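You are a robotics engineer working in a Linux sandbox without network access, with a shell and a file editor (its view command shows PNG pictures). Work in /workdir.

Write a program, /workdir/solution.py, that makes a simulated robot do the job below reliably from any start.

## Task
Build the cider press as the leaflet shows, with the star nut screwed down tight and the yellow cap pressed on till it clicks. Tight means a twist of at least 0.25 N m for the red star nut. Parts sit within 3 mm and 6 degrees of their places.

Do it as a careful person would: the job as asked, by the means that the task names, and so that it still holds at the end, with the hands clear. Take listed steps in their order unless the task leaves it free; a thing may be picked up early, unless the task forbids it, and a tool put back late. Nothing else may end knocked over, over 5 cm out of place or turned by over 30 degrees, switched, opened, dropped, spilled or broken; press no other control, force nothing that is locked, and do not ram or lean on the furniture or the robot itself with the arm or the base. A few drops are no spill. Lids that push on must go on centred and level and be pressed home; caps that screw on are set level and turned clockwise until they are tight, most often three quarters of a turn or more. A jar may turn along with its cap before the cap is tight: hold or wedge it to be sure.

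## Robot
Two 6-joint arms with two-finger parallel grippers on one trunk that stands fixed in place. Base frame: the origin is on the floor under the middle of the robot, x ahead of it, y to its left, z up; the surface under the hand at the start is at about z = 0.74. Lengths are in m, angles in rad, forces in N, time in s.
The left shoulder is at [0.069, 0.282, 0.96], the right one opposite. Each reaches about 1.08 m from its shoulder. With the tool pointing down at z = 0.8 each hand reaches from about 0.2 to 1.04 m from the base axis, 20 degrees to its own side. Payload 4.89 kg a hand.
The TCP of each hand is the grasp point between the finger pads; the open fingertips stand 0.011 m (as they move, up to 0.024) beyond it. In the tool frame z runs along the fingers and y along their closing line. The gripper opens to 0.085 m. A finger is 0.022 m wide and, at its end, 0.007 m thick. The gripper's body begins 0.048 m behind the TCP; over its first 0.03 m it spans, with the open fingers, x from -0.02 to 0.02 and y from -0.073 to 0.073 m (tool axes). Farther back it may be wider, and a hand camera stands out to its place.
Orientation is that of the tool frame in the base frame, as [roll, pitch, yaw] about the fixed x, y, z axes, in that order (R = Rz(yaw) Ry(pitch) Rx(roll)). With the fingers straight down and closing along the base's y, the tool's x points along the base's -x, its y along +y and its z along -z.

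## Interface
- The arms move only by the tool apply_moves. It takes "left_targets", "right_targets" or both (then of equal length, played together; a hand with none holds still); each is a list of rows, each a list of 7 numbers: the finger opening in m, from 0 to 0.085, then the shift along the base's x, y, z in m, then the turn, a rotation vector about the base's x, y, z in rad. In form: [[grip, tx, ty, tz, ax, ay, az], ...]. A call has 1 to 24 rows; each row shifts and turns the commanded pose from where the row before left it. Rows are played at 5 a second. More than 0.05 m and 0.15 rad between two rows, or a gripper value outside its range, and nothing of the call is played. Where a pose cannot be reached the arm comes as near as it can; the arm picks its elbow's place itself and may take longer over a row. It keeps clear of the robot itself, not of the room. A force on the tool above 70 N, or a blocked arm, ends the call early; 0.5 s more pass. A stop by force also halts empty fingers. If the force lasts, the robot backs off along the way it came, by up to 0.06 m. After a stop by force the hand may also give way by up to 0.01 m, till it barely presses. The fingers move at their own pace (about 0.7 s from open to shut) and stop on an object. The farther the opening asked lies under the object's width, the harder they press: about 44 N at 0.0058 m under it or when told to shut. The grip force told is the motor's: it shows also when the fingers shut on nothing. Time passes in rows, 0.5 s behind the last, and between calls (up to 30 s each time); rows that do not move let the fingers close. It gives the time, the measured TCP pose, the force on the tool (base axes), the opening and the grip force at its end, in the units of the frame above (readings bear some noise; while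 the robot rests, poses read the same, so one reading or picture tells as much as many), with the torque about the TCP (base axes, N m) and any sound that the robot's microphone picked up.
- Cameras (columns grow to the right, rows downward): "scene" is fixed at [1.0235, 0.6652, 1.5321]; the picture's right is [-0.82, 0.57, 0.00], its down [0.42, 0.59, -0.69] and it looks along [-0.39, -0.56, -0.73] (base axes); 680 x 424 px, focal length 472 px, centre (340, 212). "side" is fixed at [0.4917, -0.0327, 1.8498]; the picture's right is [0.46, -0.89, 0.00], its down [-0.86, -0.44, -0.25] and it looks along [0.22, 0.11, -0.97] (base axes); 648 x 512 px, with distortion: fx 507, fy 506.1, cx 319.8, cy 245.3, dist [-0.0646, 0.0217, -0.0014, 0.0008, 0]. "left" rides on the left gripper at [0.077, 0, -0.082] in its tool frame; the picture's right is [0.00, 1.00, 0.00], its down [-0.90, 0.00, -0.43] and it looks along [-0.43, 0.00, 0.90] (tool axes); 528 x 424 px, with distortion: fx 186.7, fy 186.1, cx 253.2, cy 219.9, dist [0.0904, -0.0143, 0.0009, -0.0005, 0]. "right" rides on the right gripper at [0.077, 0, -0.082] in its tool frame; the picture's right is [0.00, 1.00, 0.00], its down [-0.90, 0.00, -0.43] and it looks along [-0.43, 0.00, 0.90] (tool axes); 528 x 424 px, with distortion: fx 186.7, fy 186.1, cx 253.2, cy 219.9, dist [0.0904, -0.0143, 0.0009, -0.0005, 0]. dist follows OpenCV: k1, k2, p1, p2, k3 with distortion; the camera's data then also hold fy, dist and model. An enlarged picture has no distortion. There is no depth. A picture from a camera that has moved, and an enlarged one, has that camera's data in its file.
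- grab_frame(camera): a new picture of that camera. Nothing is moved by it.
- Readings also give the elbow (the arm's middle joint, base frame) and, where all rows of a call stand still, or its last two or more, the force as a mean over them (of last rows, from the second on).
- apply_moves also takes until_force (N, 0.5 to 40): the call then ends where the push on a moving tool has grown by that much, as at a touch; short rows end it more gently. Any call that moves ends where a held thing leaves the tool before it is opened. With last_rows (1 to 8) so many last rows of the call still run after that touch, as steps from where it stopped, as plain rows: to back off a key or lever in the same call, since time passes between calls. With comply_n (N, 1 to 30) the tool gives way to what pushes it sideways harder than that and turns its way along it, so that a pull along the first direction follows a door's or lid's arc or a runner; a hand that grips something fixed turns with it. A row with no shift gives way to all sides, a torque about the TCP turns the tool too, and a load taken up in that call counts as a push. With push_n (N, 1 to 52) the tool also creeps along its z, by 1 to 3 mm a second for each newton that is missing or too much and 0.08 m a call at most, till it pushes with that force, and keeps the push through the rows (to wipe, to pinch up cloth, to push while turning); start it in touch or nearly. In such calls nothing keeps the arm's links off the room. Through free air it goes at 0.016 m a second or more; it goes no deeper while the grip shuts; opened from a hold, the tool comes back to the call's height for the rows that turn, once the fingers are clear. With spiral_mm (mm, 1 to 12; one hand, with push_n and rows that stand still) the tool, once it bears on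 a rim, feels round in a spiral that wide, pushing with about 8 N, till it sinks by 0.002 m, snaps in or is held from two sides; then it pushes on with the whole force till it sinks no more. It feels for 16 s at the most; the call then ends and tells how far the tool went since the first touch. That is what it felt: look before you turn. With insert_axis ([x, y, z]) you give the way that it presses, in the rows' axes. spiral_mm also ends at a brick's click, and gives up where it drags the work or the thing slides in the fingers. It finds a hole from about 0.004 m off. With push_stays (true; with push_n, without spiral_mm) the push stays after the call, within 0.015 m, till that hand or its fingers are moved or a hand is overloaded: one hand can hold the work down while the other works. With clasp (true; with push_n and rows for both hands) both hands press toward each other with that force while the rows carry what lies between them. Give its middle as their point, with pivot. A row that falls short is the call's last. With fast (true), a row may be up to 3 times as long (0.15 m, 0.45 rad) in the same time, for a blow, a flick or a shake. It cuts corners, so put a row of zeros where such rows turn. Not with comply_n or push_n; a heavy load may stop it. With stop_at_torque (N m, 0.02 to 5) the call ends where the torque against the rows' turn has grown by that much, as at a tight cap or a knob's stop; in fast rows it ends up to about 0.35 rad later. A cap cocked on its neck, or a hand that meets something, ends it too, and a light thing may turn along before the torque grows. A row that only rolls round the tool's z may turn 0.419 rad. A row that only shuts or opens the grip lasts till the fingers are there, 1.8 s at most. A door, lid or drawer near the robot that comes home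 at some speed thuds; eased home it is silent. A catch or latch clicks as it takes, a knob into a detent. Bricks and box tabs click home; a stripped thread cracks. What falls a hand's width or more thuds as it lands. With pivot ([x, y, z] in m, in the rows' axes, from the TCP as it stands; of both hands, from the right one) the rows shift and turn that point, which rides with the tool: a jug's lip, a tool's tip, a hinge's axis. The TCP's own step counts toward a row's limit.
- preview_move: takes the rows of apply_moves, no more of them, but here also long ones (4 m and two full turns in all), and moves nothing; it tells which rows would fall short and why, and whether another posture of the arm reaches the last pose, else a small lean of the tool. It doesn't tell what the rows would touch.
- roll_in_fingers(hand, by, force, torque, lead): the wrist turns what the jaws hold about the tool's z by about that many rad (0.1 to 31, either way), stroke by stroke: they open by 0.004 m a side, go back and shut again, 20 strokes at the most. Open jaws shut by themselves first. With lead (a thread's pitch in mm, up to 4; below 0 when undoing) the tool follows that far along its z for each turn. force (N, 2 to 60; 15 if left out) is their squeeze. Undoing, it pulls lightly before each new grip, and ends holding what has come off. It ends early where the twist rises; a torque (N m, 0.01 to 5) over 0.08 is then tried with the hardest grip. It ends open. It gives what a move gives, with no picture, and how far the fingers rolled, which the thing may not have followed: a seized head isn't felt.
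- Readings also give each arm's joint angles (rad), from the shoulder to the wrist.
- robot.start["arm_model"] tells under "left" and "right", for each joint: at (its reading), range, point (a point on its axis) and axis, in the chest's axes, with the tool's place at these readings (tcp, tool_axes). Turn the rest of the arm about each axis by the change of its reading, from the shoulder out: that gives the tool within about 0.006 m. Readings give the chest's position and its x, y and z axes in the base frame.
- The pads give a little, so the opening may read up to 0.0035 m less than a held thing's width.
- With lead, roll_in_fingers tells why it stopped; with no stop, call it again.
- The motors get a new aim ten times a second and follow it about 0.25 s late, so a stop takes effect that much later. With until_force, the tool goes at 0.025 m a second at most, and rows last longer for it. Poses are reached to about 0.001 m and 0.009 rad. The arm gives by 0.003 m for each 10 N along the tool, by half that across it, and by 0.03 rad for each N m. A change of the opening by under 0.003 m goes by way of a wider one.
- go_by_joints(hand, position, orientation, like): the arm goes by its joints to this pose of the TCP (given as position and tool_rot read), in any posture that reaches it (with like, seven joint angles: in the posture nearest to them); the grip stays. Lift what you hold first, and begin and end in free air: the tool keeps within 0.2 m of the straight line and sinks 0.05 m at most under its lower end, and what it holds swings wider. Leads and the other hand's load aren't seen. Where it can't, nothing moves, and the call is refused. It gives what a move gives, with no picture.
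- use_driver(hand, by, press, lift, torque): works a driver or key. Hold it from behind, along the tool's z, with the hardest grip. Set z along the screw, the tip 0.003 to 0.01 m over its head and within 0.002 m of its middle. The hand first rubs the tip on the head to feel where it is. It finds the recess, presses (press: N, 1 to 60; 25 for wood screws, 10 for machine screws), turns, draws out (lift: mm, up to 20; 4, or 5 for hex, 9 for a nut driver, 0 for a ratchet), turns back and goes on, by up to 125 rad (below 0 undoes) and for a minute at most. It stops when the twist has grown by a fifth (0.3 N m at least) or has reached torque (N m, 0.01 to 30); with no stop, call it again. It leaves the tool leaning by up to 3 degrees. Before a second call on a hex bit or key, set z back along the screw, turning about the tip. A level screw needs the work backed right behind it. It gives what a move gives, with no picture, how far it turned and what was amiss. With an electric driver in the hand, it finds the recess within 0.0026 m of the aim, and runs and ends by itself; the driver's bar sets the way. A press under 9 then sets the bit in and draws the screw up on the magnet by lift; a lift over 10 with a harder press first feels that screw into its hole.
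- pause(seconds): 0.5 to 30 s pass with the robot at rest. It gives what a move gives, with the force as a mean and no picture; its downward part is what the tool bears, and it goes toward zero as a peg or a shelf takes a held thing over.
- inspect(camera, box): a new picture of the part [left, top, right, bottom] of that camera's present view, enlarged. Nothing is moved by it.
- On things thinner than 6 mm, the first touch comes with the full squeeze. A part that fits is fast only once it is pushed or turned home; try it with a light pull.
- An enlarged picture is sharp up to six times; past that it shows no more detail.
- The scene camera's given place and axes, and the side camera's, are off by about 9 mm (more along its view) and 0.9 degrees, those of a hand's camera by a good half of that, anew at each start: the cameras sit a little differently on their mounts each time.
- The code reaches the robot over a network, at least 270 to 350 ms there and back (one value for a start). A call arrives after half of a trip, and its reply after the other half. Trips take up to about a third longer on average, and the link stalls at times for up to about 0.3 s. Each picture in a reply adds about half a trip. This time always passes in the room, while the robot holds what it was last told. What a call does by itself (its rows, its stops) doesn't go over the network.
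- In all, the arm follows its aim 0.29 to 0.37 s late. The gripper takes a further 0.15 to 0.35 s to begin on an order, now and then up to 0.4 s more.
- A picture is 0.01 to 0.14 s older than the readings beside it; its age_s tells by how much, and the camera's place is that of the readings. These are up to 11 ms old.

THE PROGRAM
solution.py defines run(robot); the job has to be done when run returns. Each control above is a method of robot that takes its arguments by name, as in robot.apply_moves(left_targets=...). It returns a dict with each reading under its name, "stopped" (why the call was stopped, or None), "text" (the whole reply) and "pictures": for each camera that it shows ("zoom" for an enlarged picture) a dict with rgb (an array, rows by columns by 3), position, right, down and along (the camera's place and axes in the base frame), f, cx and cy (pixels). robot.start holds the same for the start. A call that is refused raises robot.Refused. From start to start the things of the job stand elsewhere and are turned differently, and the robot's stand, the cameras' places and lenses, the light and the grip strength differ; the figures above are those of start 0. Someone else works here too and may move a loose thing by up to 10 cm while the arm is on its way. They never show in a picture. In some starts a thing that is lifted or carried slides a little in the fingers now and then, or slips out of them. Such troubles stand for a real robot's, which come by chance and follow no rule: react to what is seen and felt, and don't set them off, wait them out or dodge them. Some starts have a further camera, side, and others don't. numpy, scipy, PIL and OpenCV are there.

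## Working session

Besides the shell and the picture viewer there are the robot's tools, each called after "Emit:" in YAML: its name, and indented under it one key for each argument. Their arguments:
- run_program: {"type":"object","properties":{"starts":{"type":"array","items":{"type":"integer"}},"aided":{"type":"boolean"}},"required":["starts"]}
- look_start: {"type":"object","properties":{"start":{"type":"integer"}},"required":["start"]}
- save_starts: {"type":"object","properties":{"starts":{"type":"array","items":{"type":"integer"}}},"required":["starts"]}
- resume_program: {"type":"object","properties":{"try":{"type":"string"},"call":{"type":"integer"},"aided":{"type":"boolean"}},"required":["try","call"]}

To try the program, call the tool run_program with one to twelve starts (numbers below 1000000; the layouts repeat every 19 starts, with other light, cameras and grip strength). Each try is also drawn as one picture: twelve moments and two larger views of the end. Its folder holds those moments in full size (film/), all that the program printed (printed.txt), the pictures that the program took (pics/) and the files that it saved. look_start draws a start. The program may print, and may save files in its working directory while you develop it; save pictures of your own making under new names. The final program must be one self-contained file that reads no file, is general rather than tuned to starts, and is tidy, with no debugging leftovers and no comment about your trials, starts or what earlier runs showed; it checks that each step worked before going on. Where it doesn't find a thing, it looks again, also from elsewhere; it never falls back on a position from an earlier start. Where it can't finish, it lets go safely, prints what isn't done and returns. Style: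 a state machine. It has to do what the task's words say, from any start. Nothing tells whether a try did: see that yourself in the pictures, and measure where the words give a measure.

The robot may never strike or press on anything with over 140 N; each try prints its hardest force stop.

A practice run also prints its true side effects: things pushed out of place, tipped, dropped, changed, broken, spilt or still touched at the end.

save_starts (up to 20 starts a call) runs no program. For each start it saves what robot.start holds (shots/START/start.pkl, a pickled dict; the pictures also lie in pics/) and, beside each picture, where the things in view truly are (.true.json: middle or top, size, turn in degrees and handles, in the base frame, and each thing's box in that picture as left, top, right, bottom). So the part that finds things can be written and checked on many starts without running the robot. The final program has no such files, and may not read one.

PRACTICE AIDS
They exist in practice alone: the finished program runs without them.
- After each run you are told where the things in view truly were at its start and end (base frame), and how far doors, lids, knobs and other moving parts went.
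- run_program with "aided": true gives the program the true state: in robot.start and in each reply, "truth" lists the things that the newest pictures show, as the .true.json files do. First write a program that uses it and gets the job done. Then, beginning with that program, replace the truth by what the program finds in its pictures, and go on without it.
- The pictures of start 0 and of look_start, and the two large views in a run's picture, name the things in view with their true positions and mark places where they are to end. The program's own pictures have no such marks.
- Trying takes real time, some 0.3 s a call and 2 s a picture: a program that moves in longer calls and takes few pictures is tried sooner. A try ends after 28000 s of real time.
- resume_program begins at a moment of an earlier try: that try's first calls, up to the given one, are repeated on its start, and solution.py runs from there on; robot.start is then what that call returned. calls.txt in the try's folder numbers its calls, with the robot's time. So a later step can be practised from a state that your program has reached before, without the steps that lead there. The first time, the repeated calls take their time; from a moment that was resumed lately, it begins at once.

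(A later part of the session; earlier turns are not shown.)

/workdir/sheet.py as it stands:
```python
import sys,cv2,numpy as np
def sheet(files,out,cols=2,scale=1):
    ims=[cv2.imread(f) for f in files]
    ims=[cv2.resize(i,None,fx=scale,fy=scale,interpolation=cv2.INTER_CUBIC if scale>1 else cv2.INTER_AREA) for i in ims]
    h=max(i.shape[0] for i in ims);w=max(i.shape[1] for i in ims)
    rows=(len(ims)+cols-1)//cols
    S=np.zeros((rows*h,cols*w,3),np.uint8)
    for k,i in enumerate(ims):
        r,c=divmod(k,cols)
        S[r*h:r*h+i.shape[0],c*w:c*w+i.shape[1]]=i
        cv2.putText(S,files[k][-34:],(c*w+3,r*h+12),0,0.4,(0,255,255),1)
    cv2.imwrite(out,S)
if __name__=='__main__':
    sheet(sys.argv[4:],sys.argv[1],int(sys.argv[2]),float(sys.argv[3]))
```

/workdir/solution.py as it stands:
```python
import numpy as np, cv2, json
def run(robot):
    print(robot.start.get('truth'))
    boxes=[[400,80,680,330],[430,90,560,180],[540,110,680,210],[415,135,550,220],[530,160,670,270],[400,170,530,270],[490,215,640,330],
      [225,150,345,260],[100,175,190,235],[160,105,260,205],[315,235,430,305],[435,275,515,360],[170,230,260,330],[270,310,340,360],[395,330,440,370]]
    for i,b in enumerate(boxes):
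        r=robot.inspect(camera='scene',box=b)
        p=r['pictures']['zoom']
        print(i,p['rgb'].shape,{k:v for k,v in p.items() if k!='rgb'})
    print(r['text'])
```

Emit:
run_program:
  starts: [13]
  aided: true

```text
start 13: the program ran to its end; ended at 7 s after 15 calls; force stops 0; side effects: none; picture: runs/002_start13/film.png
truly, at the start (base frame, m): cider press pan middle [0.765, 0.002, 0.848], turned -87.0 degrees; slotted foot ring middle [0.575, 0.224, 0.748], turned 37.0 degrees; oak stave middle [0.742, 0.361, 0.796], turned -96.0 degrees; oak stave middle [0.737, 0.317, 0.796], turned -96.0 degrees; oak stave middle [0.733, 0.273, 0.796], turned -96.0 degrees; oak stave middle [0.728, 0.229, 0.796], turned -96.0 degrees; oak stave middle [0.723, 0.186, 0.796], turned -96.0 degrees; oak stave middle [0.796, 0.355, 0.796], turned -96.0 degrees; oak stave middle [0.791, 0.311, 0.796], turned -96.0 degrees; oak stave middle [0.786, 0.267, 0.796], turned -96.0 degrees; oak stave middle [0.781, 0.223, 0.796], turned -96.0 degrees; oak stave middle [0.776, 0.18, 0.796], turned -96.0 degrees; top hoop middle [0.796, -0.226, 0.748], turned -22.0 degrees; pressing plate middle [0.814, -0.441, 0.785], turned 92.0 degrees; pressure block middle [0.584, 0.0, 0.751], turned -67.0 degrees; thrust ring middle [0.549, -0.158, 0.745], turned -135.0 degrees
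truly, at the end (base frame, m): cider press pan middle [0.765, 0.002, 0.848], turned -87.0 degrees; slotted foot ring middle [0.575, 0.224, 0.748], turned 37.0 degrees; oak stave middle [0.742, 0.361, 0.796], turned -96.0 degrees; oak stave middle [0.737, 0.317, 0.796], turned -96.0 degrees; oak stave middle [0.733, 0.273, 0.796], turned -96.0 degrees; oak stave middle [0.728, 0.229, 0.796], turned -96.0 degrees; oak stave middle [0.723, 0.186, 0.796], turned -96.0 degrees; oak stave middle [0.796, 0.355, 0.796], turned -96.0 degrees; oak stave middle [0.791, 0.311, 0.796], turned -96.0 degrees; oak stave middle [0.786, 0.267, 0.796], turned -96.0 degrees; oak stave middle [0.781, 0.223, 0.796], turned -96.0 degrees; oak stave middle [0.776, 0.18, 0.796], turned -96.0 degrees; top hoop middle [0.796, -0.226, 0.748], turned -22.0 degrees; pressing plate middle [0.814, -0.441, 0.785], turned 92.0 degrees; pressure block middle [0.584, 0.0, 0.751], turned -67.0 degrees; thrust ring middle [0.549, -0.158, 0.745], turned -135.0 degrees
0.    ]), 'down': array([-0.3739, -0.408 , -0.8329]), 'along': array([ 0.5627,  0.614 , -0.5534]), 'f': 2405.2, 'cx': -190.0, 'cy': 178.1, 'age_s': 0.027}
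6 (424, 680, 3) {'position': array([ 0.2043, -0.7585,  1.4164]), 'right': array([ 0.7372, -0.6756,  0.    ]), 'down': array([-0.3739, -0.408 , -0.8329]), 'along': array([ 0.5627,  0.614 , -0.5534]), 'f': 2091.5, 'cx': -489.6, 'cy': -11.1, 'age_s': 0.05}
7 (424, 680, 3) {'position': array([ 0.2043, -0.7585,  1.4164]), 'right': array([ 0.7372, -0.6756,  0.    ]), 'down': array([-0.3739, -0.408 , -0.8329]), 'along': array([ 0.5627,  0.614 , -0.5534]), 'f': 2186.5, 'cx': 552.0, 'cy': 239.0, 'age_s': 0.03}
8 (424, 680, 3) {'position': array([ 0.2043, -0.7585,  1.4164]), 'right': array([ 0.7372, -0.6756,  0.    ]), 'down': array([-0.3739, -0.408 , -0.8329]), 'along': array([ 0.5627,  0.614 , -0.5534]), 'f': 4008.6, 'cx': 1718.0, 'cy': 261.5, 'age_s': 0.053}
9 (424, 680, 3) {'position': array([ 0.2043, -0.7585,  1.4164]), 'right': array([ 0.7372, -0.6756,  0.    ]), 'down': array([-0.3739, -0.408 , -0.8329]), 'along': array([ 0.5627,  0.614 , -0.5534]), 'f': 2405.2, 'cx': 891.2, 'cy': 453.7, 'age_s': 0.043}
10 (424, 680, 3) {'position': array([ 0.2043, -0.7585,  1.4164]), 'right': array([ 0.7372, -0.6756,  0.    ]), 'down': array([-0.3739, -0.408 , -0.8329]), 'along': array([ 0.5627,  0.614 , -0.5534]), 'f': 3354.2, 'cx': 147.8, 'cy': -131.0, 'age_s': 0.033}
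11 (424, 680, 3) {'position': array([ 0.2043, -0.7585,  1.4164]), 'right': array([ 0.7372, -0.6756,  0.    ]), 'down': array([-0.3739, -0.408 , -0.8329]), 'along': array([ 0.5627,  0.614 , -0.5534]), 'f': 2829.6, 'cx': -333.4, 'cy': -314.3, 'age_s': 0.033}
12 (424, 680, 3) {'position': array([ 0.2043, -0.7585,  1.4164]), 'right': array([ 0.7372, -0.6756,  0.    ]), 'down': array([-0.3739, -0.408 , -0.8329]), 'along': array([ 0.5627,  0.614 , -0.5534]), 'f': 2405.2, 'cx': 870.0, 'cy': -76.3, 'age_s': 0.056}
13 (424, 680, 3) {'position': array([ 0.2043, -0.7585,  1.4164]), 'right': array([ 0.7372, -0.6756,  0.    ]), 'down': array([-0.3739, -0.408 , -0.8329]), 'along': array([ 0.5627,  0.614 , -0.5534]), 'f': 4810.4, 'cx': 636.8, 'cy': -831.0, 'age_s': 0.046}
14 (424, 680, 3) {'position': array([ 0.2043, -0.7585,  1.4164]), 'right': array([ 0.7372, -0.6756,  0.    ]), 'down': array([-0.3739, -0.408 , -0.8329]), 'along': array([ 0.5627,  0.614 , -0.5534]), 'f': 6012.9, 'cx': -481.5, 'cy': -1250.8, 'age_s': 0.036}
10.60 times; it has an f, cx and cy of its own
```

```bash
cd /workdir; ls -R runs/002_start13; head -c 1500 runs/002_start13/printed.txt; cd runs/002_start13/pics; python3 /workdir/sheet.py /workdir/s1.png 2 1.4 $(ls *zoom.png | sed -n 2,7p);  python3 /workdir/sheet.py /workdir/s2.png 3 1 $(ls *zoom.png | sed -n '1p;8,15p')
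```

```text
runs/002_start13:
calls.txt
film
film.png
pics
printed.txt
solution.py

runs/002_start13/film:
00_0s.png
01_0s.png
02_0s.png
03_5s.png
04_5s.png
05_5s.png
06_5s.png
07_5s.png
08_5s.png
09_7s.png
10_7s.png
11_7s.png

runs/002_start13/pics:
000_left.json
000_left.png
000_right.json
000_right.png
000_scene.json
000_scene.png
000_side.json
000_side.png
001_zoom.json
001_zoom.png
002_zoom.json
002_zoom.png
003_zoom.json
003_zoom.png
004_zoom.json
004_zoom.png
005_zoom.json
005_zoom.png
006_zoom.json
006_zoom.png
007_zoom.json
007_zoom.png
008_zoom.json
008_zoom.png
009_zoom.json
009_zoom.png
010_zoom.json
010_zoom.png
011_zoom.json
011_zoom.png
013_zoom.json
013_zoom.png
014_zoom.json
014_zoom.png
015_zoom.json
015_zoom.png
016_zoom.json
016_zoom.png
[{'name': 'cider press pan', 'centre': [0.765, 0.002, 0.848], 'size': [0.182, 0.224, 0.216], 'yaw': -87.0, 'tilt': 0, 'foot_top_z': [0.74, 0.956]}, {'name': 'slotted foot ring', 'centre': [0.575, 0.224, 0.748], 'size': [0.144, 0.151, 0.016], 'yaw': 37.0, 'tilt': 0, 'foot_top_z': [0.74, 0.756]}, {'name': 'oak stave', 'centre': [0.742, 0.361, 0.796], 'size': [0.011, 0.029, 0.1], 'yaw': -96.0, 'tilt': 0, 'foot_top_z': [0.746, 0.846]}, {'name': 'oak stave', 'centre': [0.737, 0.317, 0.796], 'size': [0.011, 0.029, 0.1], 'yaw': -96.0, 'tilt': 0, 'foot_top_z': [0.746, 0.846]}, {'name': 'oak stave', 'centre': [0.733, 0.273, 0.796], 'size': [0.011, 0.029, 0.1], 'yaw': -96.0, 'tilt': 0, 'foot_top_z': [0.746, 0.846]}, {'name': 'oak stave', 'centre': [0.728, 0.229, 0.796], 'size': [0.011, 0.029, 0.1], 'yaw': -96.0, 'tilt': 0, 'foot_top_z': [0.746, 0.846]}, {'name': 'oak stave', 'centre': [0.723, 0.186, 0.796], 'size': [0.011, 0.029, 0.1], 'yaw': -96.0, 'tilt': 0, 'foot_top_z': [0.746, 0.846]}, {'name': 'oak stave', 'centre': [0.796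, 0.355, 0.796], 'size': [0.011, 0.029, 0.1], 'yaw': -96.0, 'tilt': 0, 'foot_top_z': [0.746, 0.846]}, {'name': 'oak stave', 'centre': [0.791, 0.311, 0.796], 'size': [0.011, 0.029, 0.1], 'yaw': -96.0, 'tilt': 0, 'foot_top_z': [0.746, 0.846]}, {'name': 'oak stave', 'centre': [0.786, 0.267, 0.796], 'size': [0.011, 0.029, 0.1], 'yaw': -96.0, 'tilt': 0, 'foot_top_z': [0.746, 0.846]}, {'name': 'oak stave', 'centre': [0.781, 0.223, 0.796], 'size': [0.011, 0.029, 0.1], 
```

View /workdir/s1.png

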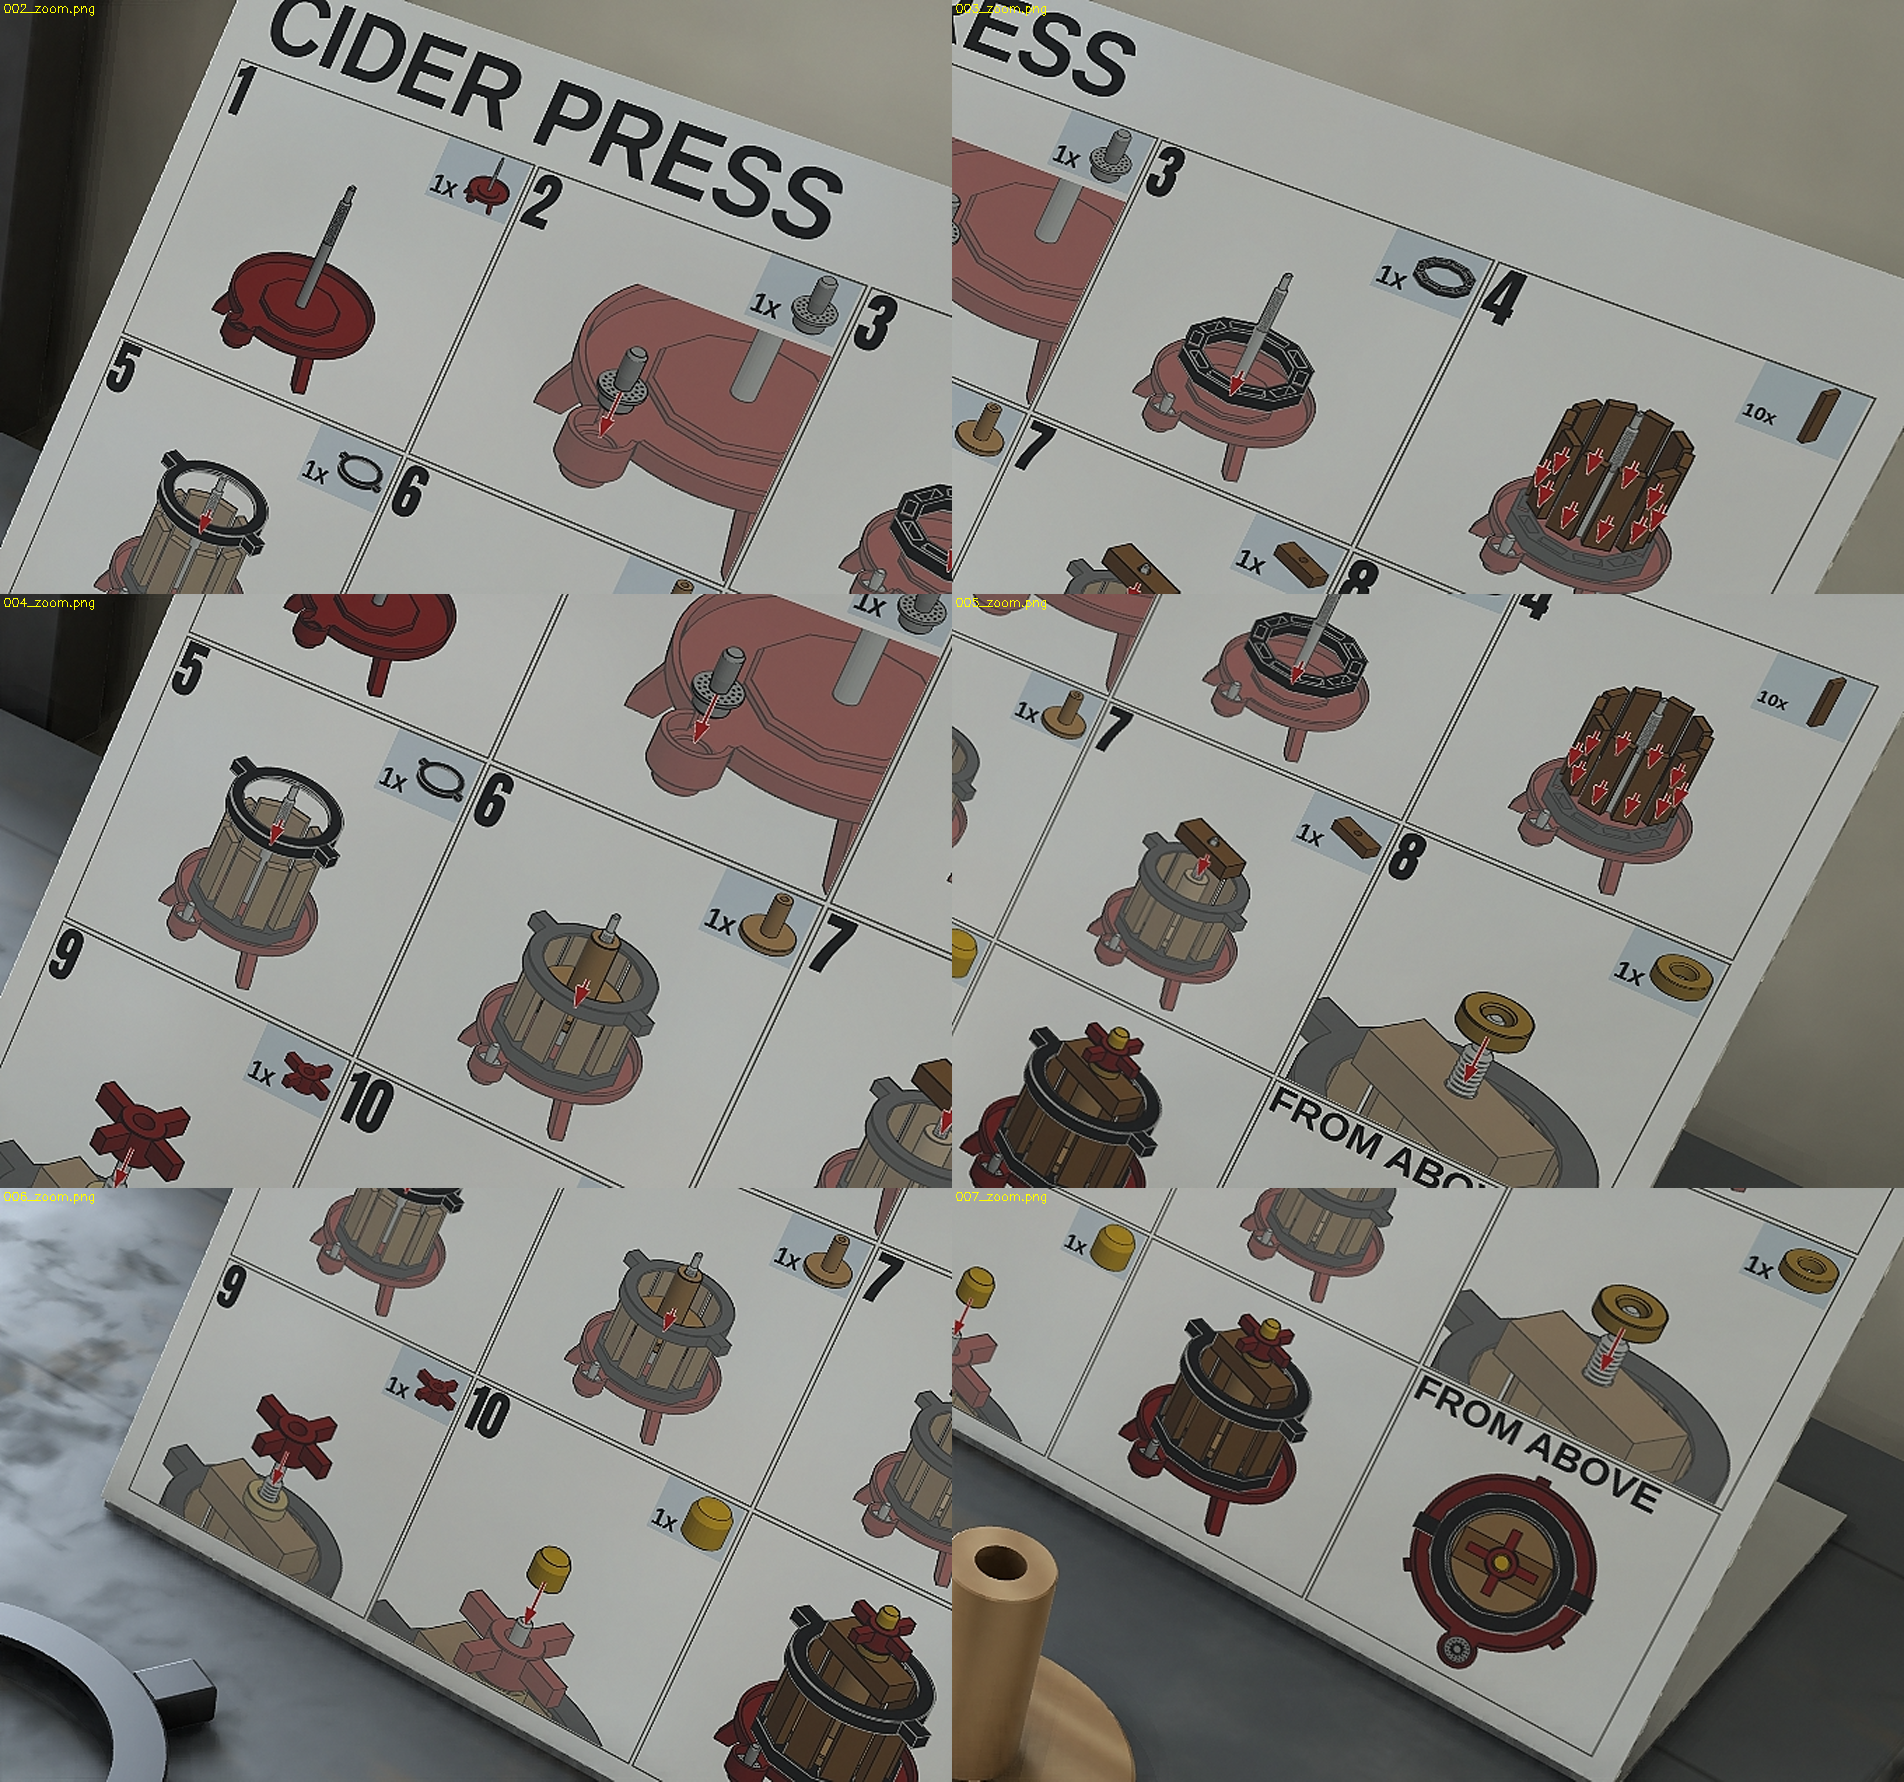

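View /workdir/s2.png

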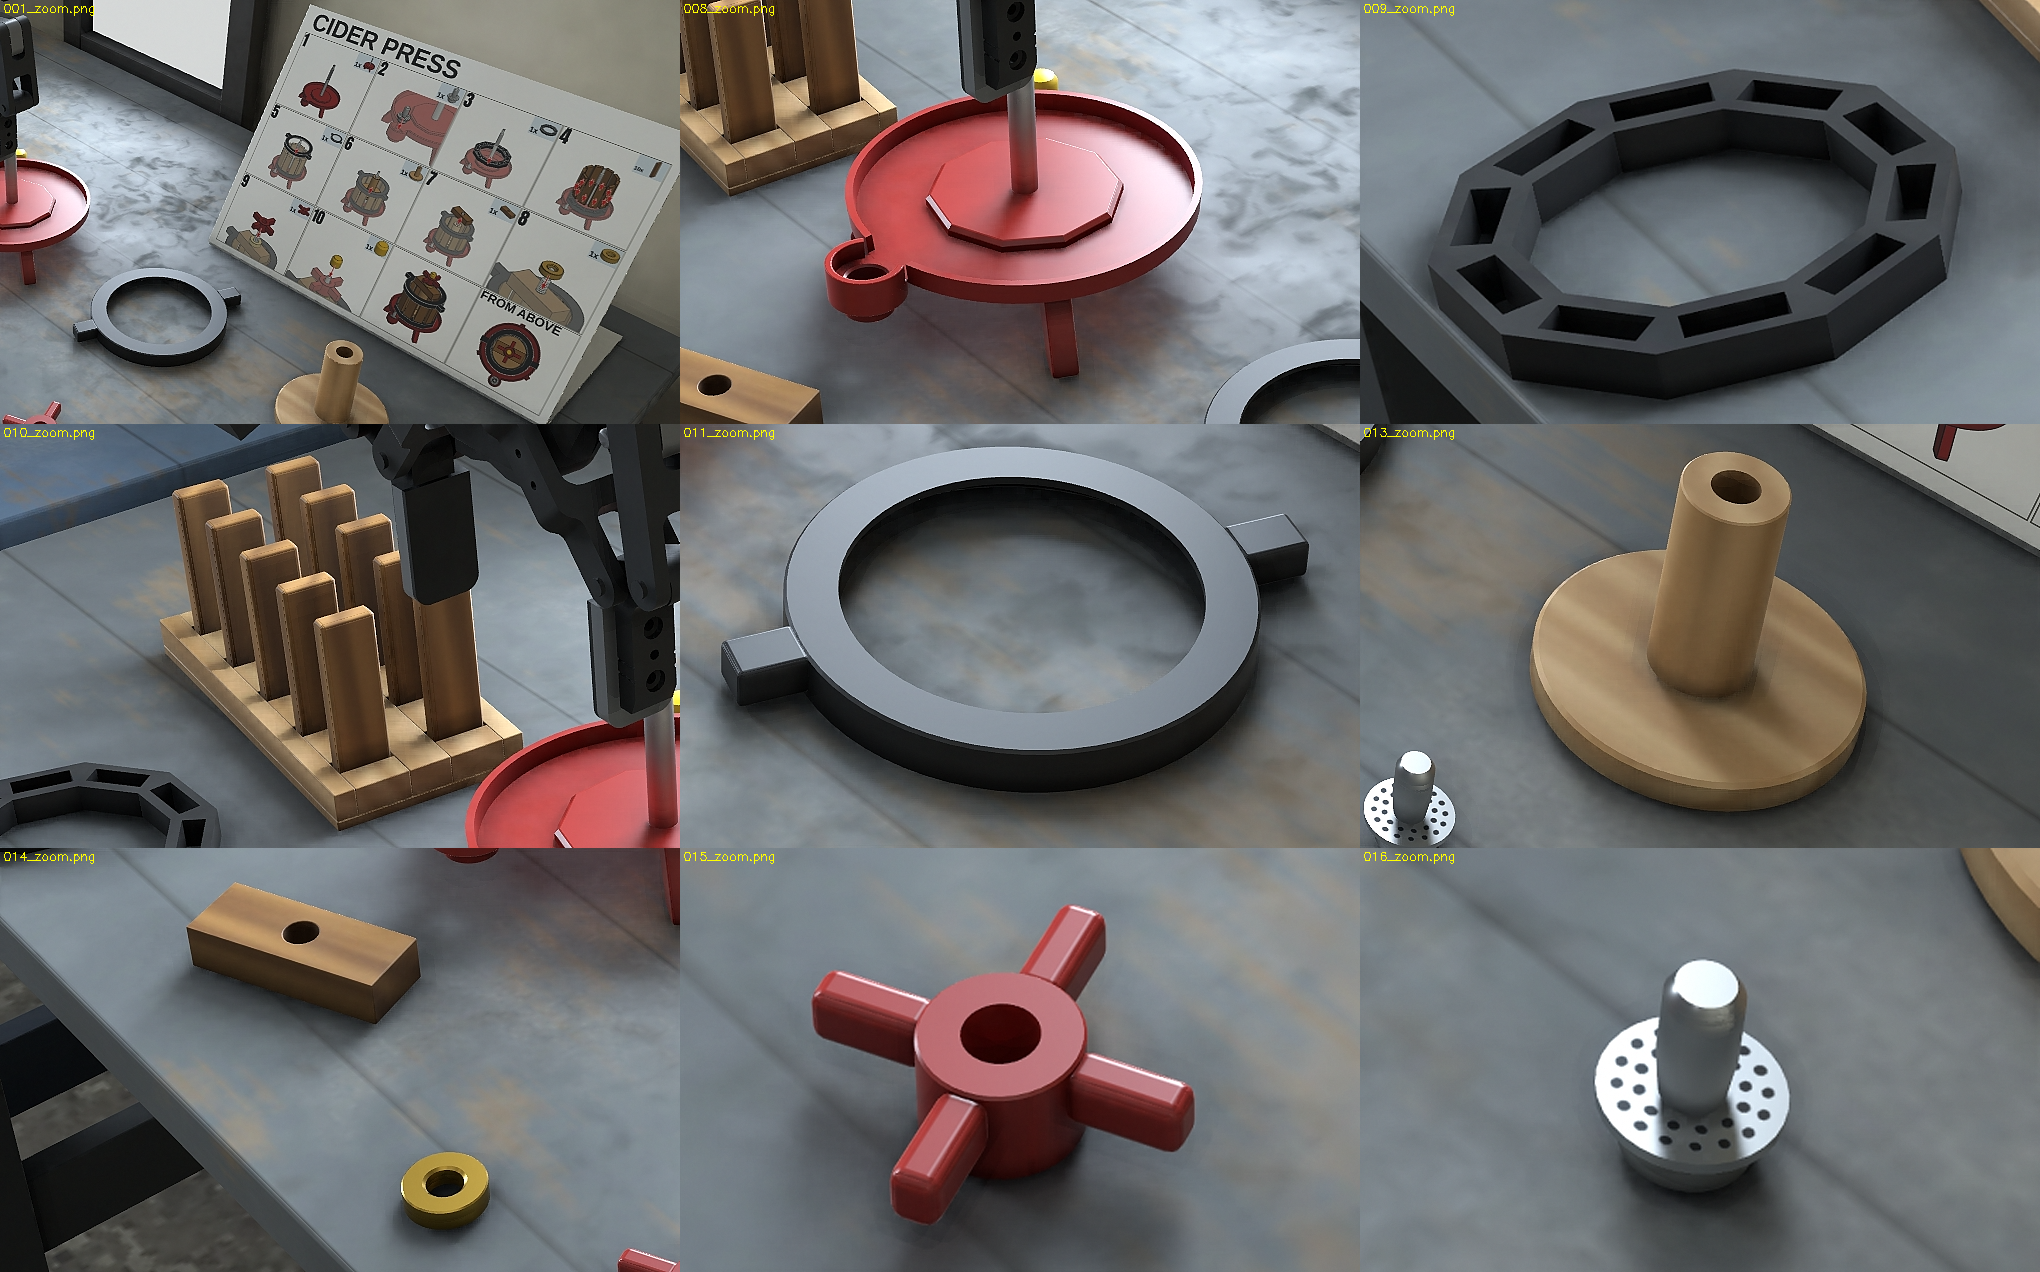

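View /workdir/runs/002_start13/film.png

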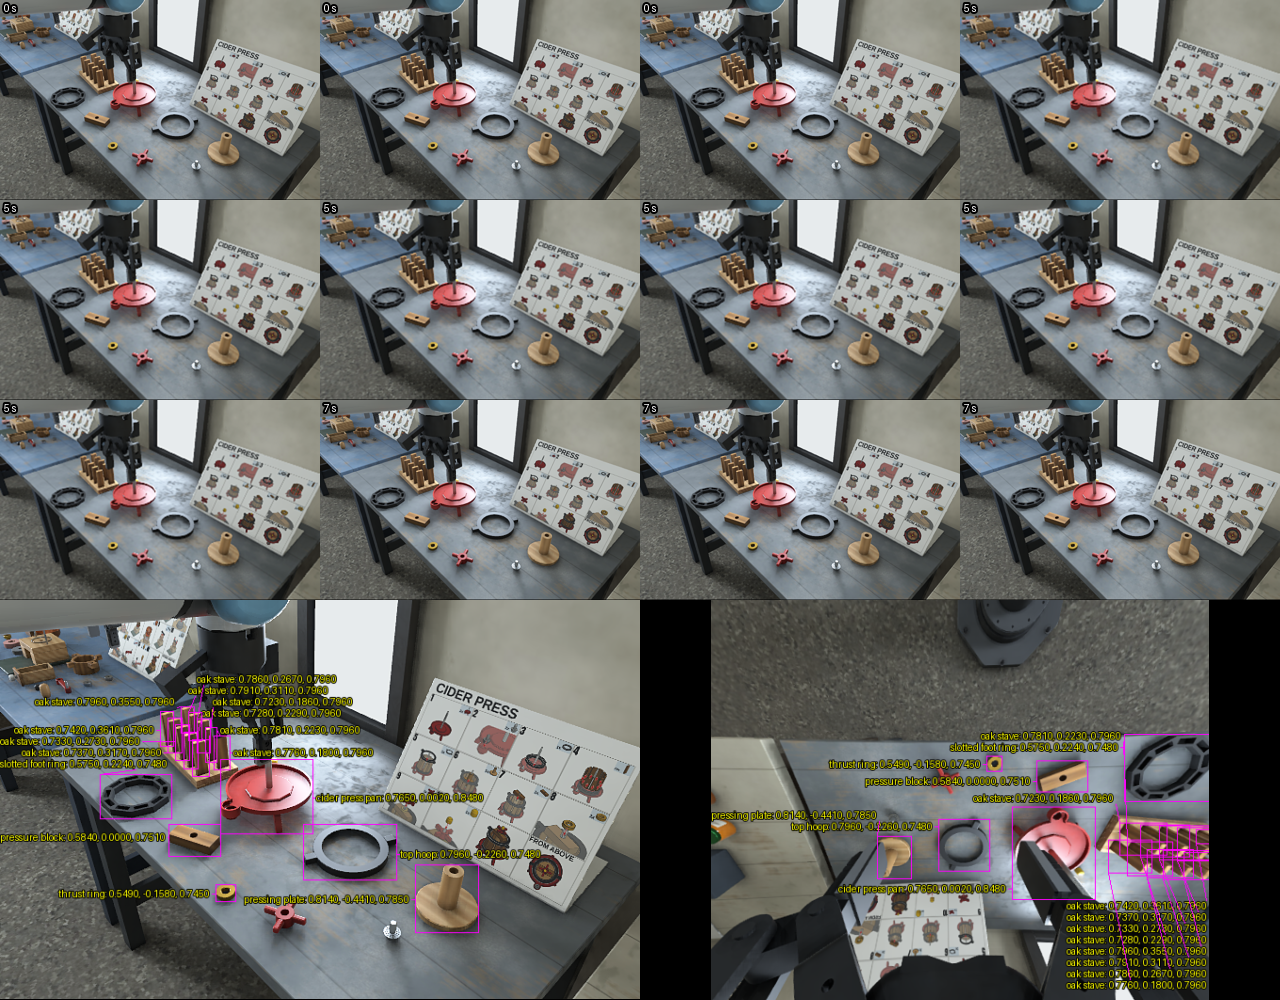

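```bash
cd /workdir; python3 sheet.py s1.png 4 0.78 shots/{1,2,3,4,5,6,7,8,9,10,11,12,13,14,15,16}/pics/000_side.png; cat runs/002_start13/calls.txt | head; python3 - <<'E'
import pickle,json,glob
for s in range(19):
    d=pickle.load(open(f'shots/{s}/start.pkl','rb'))
    p=d['pictures']
    print(s,[ (k,p[k]['rgb'].shape[:2],p[k]['f'],p[k]['cx'],p[k]['cy']) for k in p], p['left'].get('dist'), p['side']['position'])
E
```

```text
1 0.3 s inspect
2 0.7 s inspect
3 1.2 s inspect
4 1.7 s inspect
5 2.2 s inspect
6 2.7 s inspect
7 3.2 s inspect
8 3.7 s inspect
9 4.2 s inspect
10 4.7 s inspect
0 [('scene', (424, 680), 471.8, 340.0, 212.0), ('right', (424, 528), 186.7, 253.2, 219.9), ('left', (424, 528), 186.7, 253.2, 219.9), ('side', (512, 648), 507.0, 319.8, 245.3)] [ 0.0904 -0.0143  0.0009 -0.0005  0.    ] [ 0.4917 -0.0327  1.8498]
1 [('scene', (424, 680), 382.0, 340.0, 212.0), ('right', (424, 528), 186.7, 253.2, 219.9), ('left', (424, 528), 186.7, 253.2, 219.9), ('side', (512, 648), 434.7, 319.8, 245.3)] [ 0.0904 -0.0143  0.0009 -0.0005  0.    ] [ 0.7152 -0.1917  1.8539]
2 [('scene', (424, 680), 582.5, 340.0, 212.0), ('right', (424, 528), 186.7, 253.2, 219.9), ('left', (424, 528), 186.7, 253.2, 219.9), ('side', (512, 648), 551.6, 319.8, 245.3)] [ 0.0904 -0.0143  0.0009 -0.0005  0.    ] [0.2149 0.156  1.79  ]
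3 [('scene', (424, 680), 446.0, 340.0, 212.0), ('right', (424, 528), 186.7, 253.2, 219.9), ('left', (424, 528), 186.7, 253.2, 219.9), ('side', (512, 648), 664.1, 319.8, 245.3)] [ 0.0904 -0.0143  0.0009 -0.0005  0.    ] [ 0.3428 -0.2147  2.1613]
4 [('scene', (424, 680), 456.2, 340.0, 212.0), ('right', (424, 528), 186.7, 253.2, 219.9), ('left', (424, 528), 186.7, 253.2, 219.9), ('side', (512, 648), 664.1, 319.8, 245.3)] [ 0.0904 -0.0143  0.0009 -0.0005  0.    ] [0.2288 0.0855 2.1301]
5 [('scene', (424, 680), 476.9, 340.0, 212.0), ('right', (424, 528), 186.7, 253.2, 219.9), ('left', (424, 528), 186.7, 253.2, 219.9), ('side', (512, 648), 592.2, 319.8, 245.3)] [ 0.0904 -0.0143  0.0009 -0.0005  0.    ] [0.3023 0.125  1.8453]
6 [('scene', (424, 680), 468.3, 340.0, 212.0), ('right', (424, 528), 186.7, 253.2, 219.9), ('left', (424, 528), 186.7, 253.2, 219.9), ('side', (512, 648), 627.8, 319.8, 245.3)] [ 0.0904 -0.0143  0.0009 -0.0005  0.    ] [0.1133 0.1635 1.8633]
7 [('scene', (424, 680), 451.1, 340.0, 212.0), ('right', (424, 528), 186.7, 253.2, 219.9), ('left', (424, 528), 186.7, 253.2, 219.9), ('side', (512, 648), 509.4, 319.8, 245.3)] [ 0.0904 -0.0143  0.0009 -0.0005  0.    ] [ 0.3954 -0.7196  1.6139]
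8 [('scene', (424, 680), 397.2, 340.0, 212.0), ('right', (424, 528), 186.7, 253.2, 219.9), ('left', (424, 528), 186.7, 253.2, 219.9), ('side', (512, 648), 585.5, 319.8, 245.3)] [ 0.0904 -0.0143  0.0009 -0.0005  0.    ] [0.8972 0.0513 1.8623]
9 [('scene', (424, 680), 417.4, 340.0, 212.0), ('right', (424, 528), 186.7, 253.2, 219.9), ('left', (424, 528), 186.7, 253.2, 219.9), ('side', (512, 648), 632.7, 319.8, 245.3)] [ 0.0904 -0.0143  0.0009 -0.0005  0.    ] [0.6037 0.4397 2.1248]
10 [('scene', (424, 680), 409.8, 340.0, 212.0), ('right', (424, 528), 186.7, 253.2, 219.9), ('left', (424, 528), 186.7, 253.2, 219.9), ('side', (512, 648), 527.5, 319.8, 245.3)] [ 0.0904 -0.0143  0.0009 -0.0005  0.    ] [ 0.3953 -0.0069  1.8658]
11 [('scene', (424, 680), 429.7, 340.0, 212.0), ('right', (424, 528), 186.7, 253.2, 219.9), ('left', (424, 528), 186.7, 253.2, 219.9), ('side', (512, 648), 616.8, 319.8, 245.3)] [ 0.0904 -0.0143  0.0009 -0.0005  0.    ] [0.3368 0.0992 1.8508]
12 [('scene', (424, 680), 479.3, 340.0, 212.0), ('right', (424, 528), 186.7, 253.2, 219.9), ('left', (424, 528), 186.7, 253.2, 219.9), ('side', (512, 648), 572.5, 319.8, 245.3)] [ 0.0904 -0.0143  0.0009 -0.0005  0.    ] [ 0.2804 -0.2246  1.8189]
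13 [('scene', (424, 680), 567.3, 340.0, 212.0), ('right', (424, 528), 186.7, 253.2, 219.9), ('left', (424, 528), 186.7, 253.2, 219.9), ('side', (512, 648), 536.6, 319.8, 245.3)] [ 0.0904 -0.0143  0.0009 -0.0005  0.    ] [0.4358 0.0282 1.8666]
14 [('scene', (424, 680), 567.9, 340.0, 212.0), ('right', (424, 528), 186.7, 253.2, 219.9), ('left', (424, 528), 186.7, 253.2, 219.9), ('side', (512, 648), 649.7, 319.8, 245.3)] [ 0.0904 -0.0143  0.0009 -0.0005  0.    ] [0.3766 0.0062 1.9654]
15 [('scene', (424, 680), 508.3, 340.0, 212.0), ('right', (424, 528), 186.7, 253.2, 219.9), ('left', (424, 528), 186.7, 253.2, 219.9), ('side', (512, 648), 480.4, 319.8, 245.3)] [ 0.0904 -0.0143  0.0009 -0.0005  0.    ] [0.8413 0.2506 1.8078]
16 [('scene', (424, 680), 436.5, 340.0, 212.0), ('right', (424, 528), 186.7, 253.2, 219.9), ('left', (424, 528), 186.7, 253.2, 219.9), ('side', (512, 648), 551.5, 319.8, 245.3)] [ 0.0904 -0.0143  0.0009 -0.0005  0.    ] [ 0.3423 -0.1377  1.8514]
17 [('scene', (424, 680), 582.5, 340.0, 212.0), ('right', (424, 528), 186.7, 253.2, 219.9), ('left', (424, 528), 186.7, 253.2, 219.9), ('side', (512, 648), 571.4, 319.8, 245.3)] [ 0.0904 -0.0143  0.0009 -0.0005  0.    ] [0.3535 0.0817 1.7858]
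18 [('scene', (424, 680), 420.4, 340.0, 212.0), ('right', (424, 528), 186.7, 253.2, 219.9), ('left', (424, 528), 186.7, 253.2, 219.9), ('side', (512, 648), 578.4, 319.8, 245.3)] [ 0.0904 -0.0143  0.0009 -0.0005  0.    ] [0.3595 0.1172 1.8327]
```

View /workdir/s1.png

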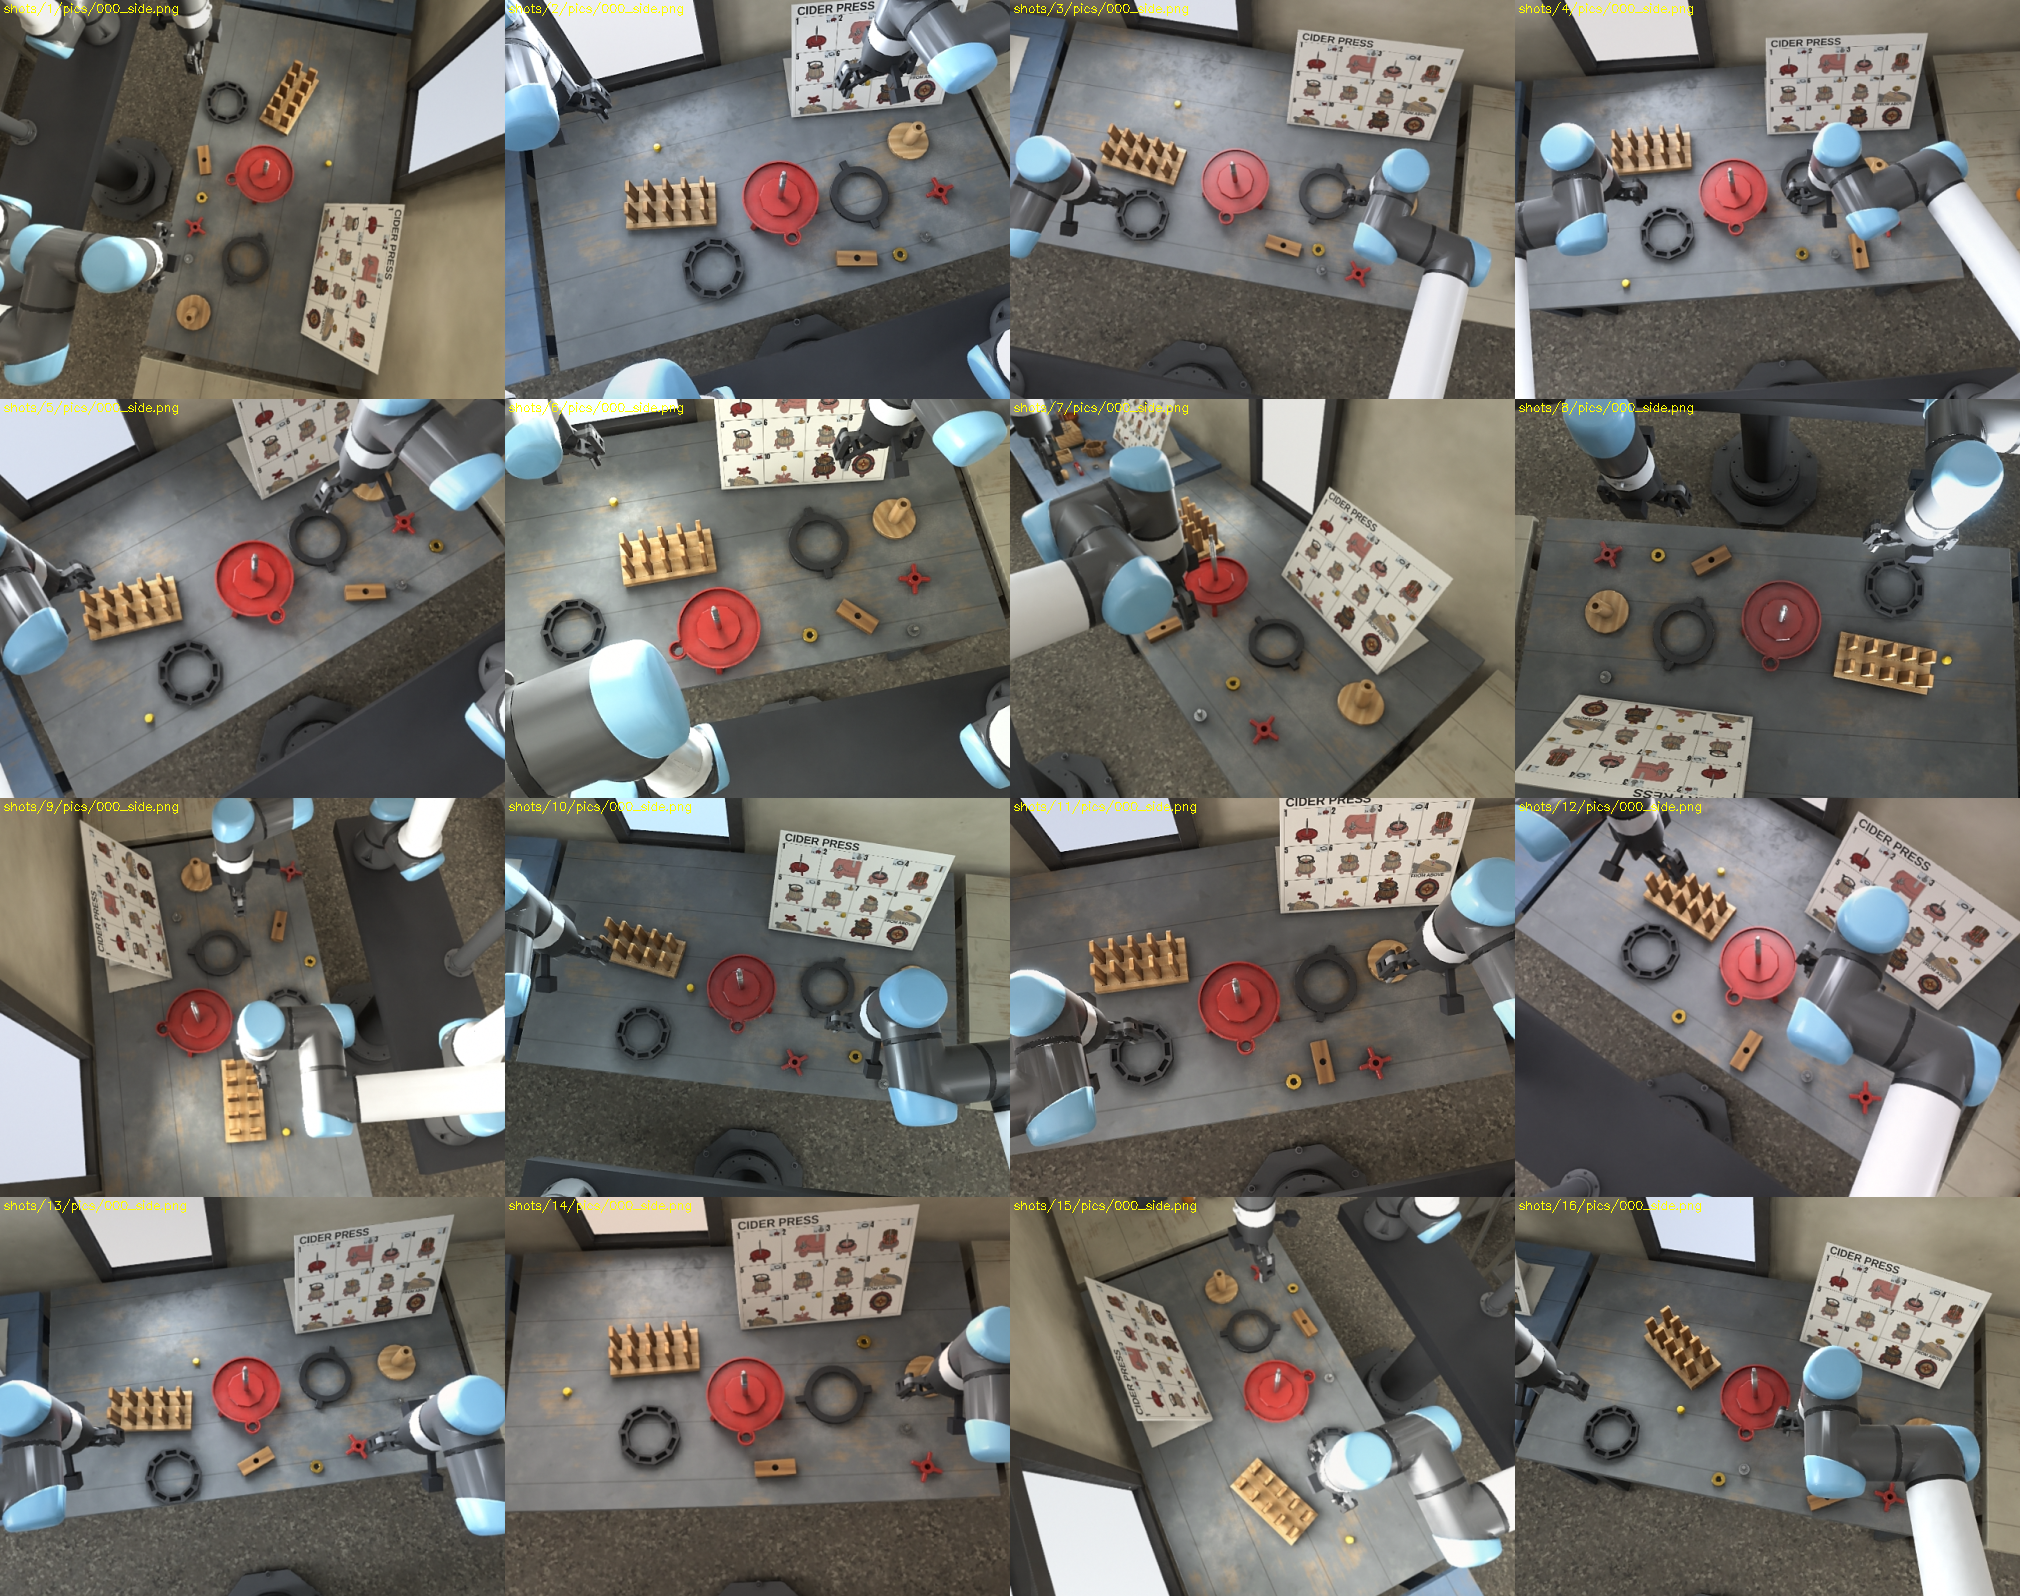

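```bash
mkdir -p /workdir/dev; cd /workdir; cat > dev/exbase.py <<'E'
import numpy as np, cv2, json, pickle, time
from scipy.spatial.transform import Rotation as Rot
R0=np.diag([-1.,1,-1])
def rz(a): return Rot.from_rotvec([0,0,a]).as_matrix()
def ry(a): return Rot.from_rotvec([0,a,0]).as_matrix()
def rx(a): return Rot.from_rotvec([a,0,0]).as_matrix()
D=np.pi/180
CAMP=np.array([0.077,0,-0.082])
class B:
    def __init__(s,robot):
        s.r=robot; s.last=robot.start; s.grip={h:min(0.085,robot.start[h+'_width']) for h in('left','right')}; s.shots=[]
    def pose(s,h):
        return np.array(s.last[h+'_position']),Rot.from_euler('xyz',s.last[h+'_tool_rot']).as_matrix()
    def move(s,h,p,R,grip=None,step=0.045,**kw):
        if grip is not None: s.grip[h]=grip
        p0,Ra=s.pose(h); d=np.array(p)-p0; w=Rot.from_matrix(R@Ra.T).as_rotvec()
        n=int(max(1,np.ceil(np.linalg.norm(d)/step),np.ceil(np.linalg.norm(w)/0.14)))
        rows=[[s.grip[h],*(d/n),*(w/n)]]*n
        for i in range(0,n,24):
            t=time.time()
            s.last=s.r.apply_moves(**{h+'_targets':[[float(x) for x in r] for r in rows[i:i+24]]},**kw)
            p1,R1=s.pose(h)
            print('move',h,n,np.round(p,4),'err',np.round((p1-p)*1e3,1),np.round(Rot.from_matrix(R1@R.T).as_rotvec()/D,2),s.last['stopped'],list(s.last.get('pictures',{})),'%.1fs'%(time.time()-t),s.last['clock'])
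        return s.last
    def look(s,h,tgt,dist,yaw,tilt,rad,name,up=0.25):
        R=rz(yaw*D)@ry(tilt*D)@R0
        a=np.array([-0.43,0,0.903]); dn=np.array([-0.903,0,-0.43])
        v=a-up*dn; v/=np.linalg.norm(v)
        c=np.array(tgt)-dist*(R@v)
        s.move(h,c-R@CAMP,R)
        s.shot(h,tgt,rad,name)
    def shot(s,h,tgt,rad,name):
        p,R=s.pose(h)
        q=R.T@(np.array(tgt)-p)-CAMP
        z=q@[-0.43,0,0.903]; x=q[1]/z; y=q@[-0.903,0,-0.43]/z
        k=1+0.0904*(x*x+y*y)
        u,v=253.2+186.7*x*k,219.9+186.1*y*k; r=186.7*rad/z*np.sqrt(1+x*x+y*y)
        t=time.time()
        box=[int(max(0,u-r*1.245)),int(max(0,v-r)),int(min(528,u+r*1.245)),int(min(424,v+r))]
        rep=s.r.inspect(camera=h,box=box)
        pic=dict(rep['pictures']['zoom']); pic.update(name=name,hand=h,p=np.array(s.last[h+'_position']),rot=np.array(s.last[h+'_tool_rot']),truth=rep.get('truth'),box=box,width=s.last[h+'_width'],joints=s.last[h+'_joint angles'])
        print('shot',name,box,pic['f'],pic['cx'],pic['cy'],'%.1fs'%(time.time()-t),list(rep.keys()) if not s.shots else '')
        s.shots.append(pic)
    def save(s):
        for k in s.shots: k['rgb']=cv2.imencode('.png',np.ascontiguousarray(k['rgb'][...,::-1]))[1].tobytes()
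        pickle.dump(s.shots,open('shots.pkl','wb'))
E
cat dev/exbase.py > solution.py; cat >> solution.py <<'E'
def run(robot):
    b=B(robot)
    pan=[0.786,0.001,0.80]
    b.move('left',[0.5,0.5,1.1],R0)
    print(b.last['text'])
    for yaw,tilt,dist in [(0,25,0.32),(0,-10,0.36),(70,0,0.33),(140,10,0.32),(70,25,0.32),(-40,-15,0.37),(-110,10,0.32)]:
        b.look('right',pan,dist,yaw,tilt,0.125,'pan')
    b.look('right',[0.786,0,0.93],0.17,0,-20,0.04,'spindle',up=0.3)
    b.look('right',[0.786,0,0.90],0.22,60,-45,0.08,'spindle',up=0.3)
    b.look('right',[0.786,0,0.80],0.33,30,-45,0.12,'pan',up=0.3)
    b.look('right',[0.675,0.005,0.79],0.2,0,10,0.03,'spout')
    b.look('right',[0.675,0.005,0.79],0.2,40,-25,0.03,'spout')
    b.move('right',[0.55,-0.2,1.05],R0)
    for name,t,rad,dist in [('hoop',[0.796,-0.226,0.75],0.11,0.26),('plate',[0.814,-0.441,0.78],0.075,0.24),('strainer',[0.715,-0.46,0.755],0.06,0.24),('nut',[0.56,-0.305,0.755],0.07,0.2),('thrust',[0.549,-0.158,0.745],0.03,0.18),('block',[0.584,0,0.75],0.06,0.2)]:
        for yaw,tilt in [(0,30),(50,-5),(-40,-25)]:
            b.look('right',t,dist,yaw,tilt,rad,name)
    b.move('right',[0.5,-0.45,1.1],R0)
    for yaw,tilt,dist in [(0,25,0.32),(0,-10,0.36),(-70,0,0.33),(-140,10,0.32),(-70,25,0.32),(40,-15,0.37)]:
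        b.look('left',pan,dist,yaw,tilt,0.125,'pan')
    b.move('left',[0.55,0.25,1.05],R0)
    for name,t,rad,dist in [('ring',[0.575,0.224,0.75],0.09,0.24),('rack',[0.759,0.27,0.81],0.12,0.27),('cap',[0.9,0.135,0.75],0.06,0.33)]:
        for yaw,tilt in [(0,30),(-50,0),(40,-15)]:
            b.look('left',t,dist,yaw,tilt,rad,name)
    b.save()
E
```

```text
(no output)
```

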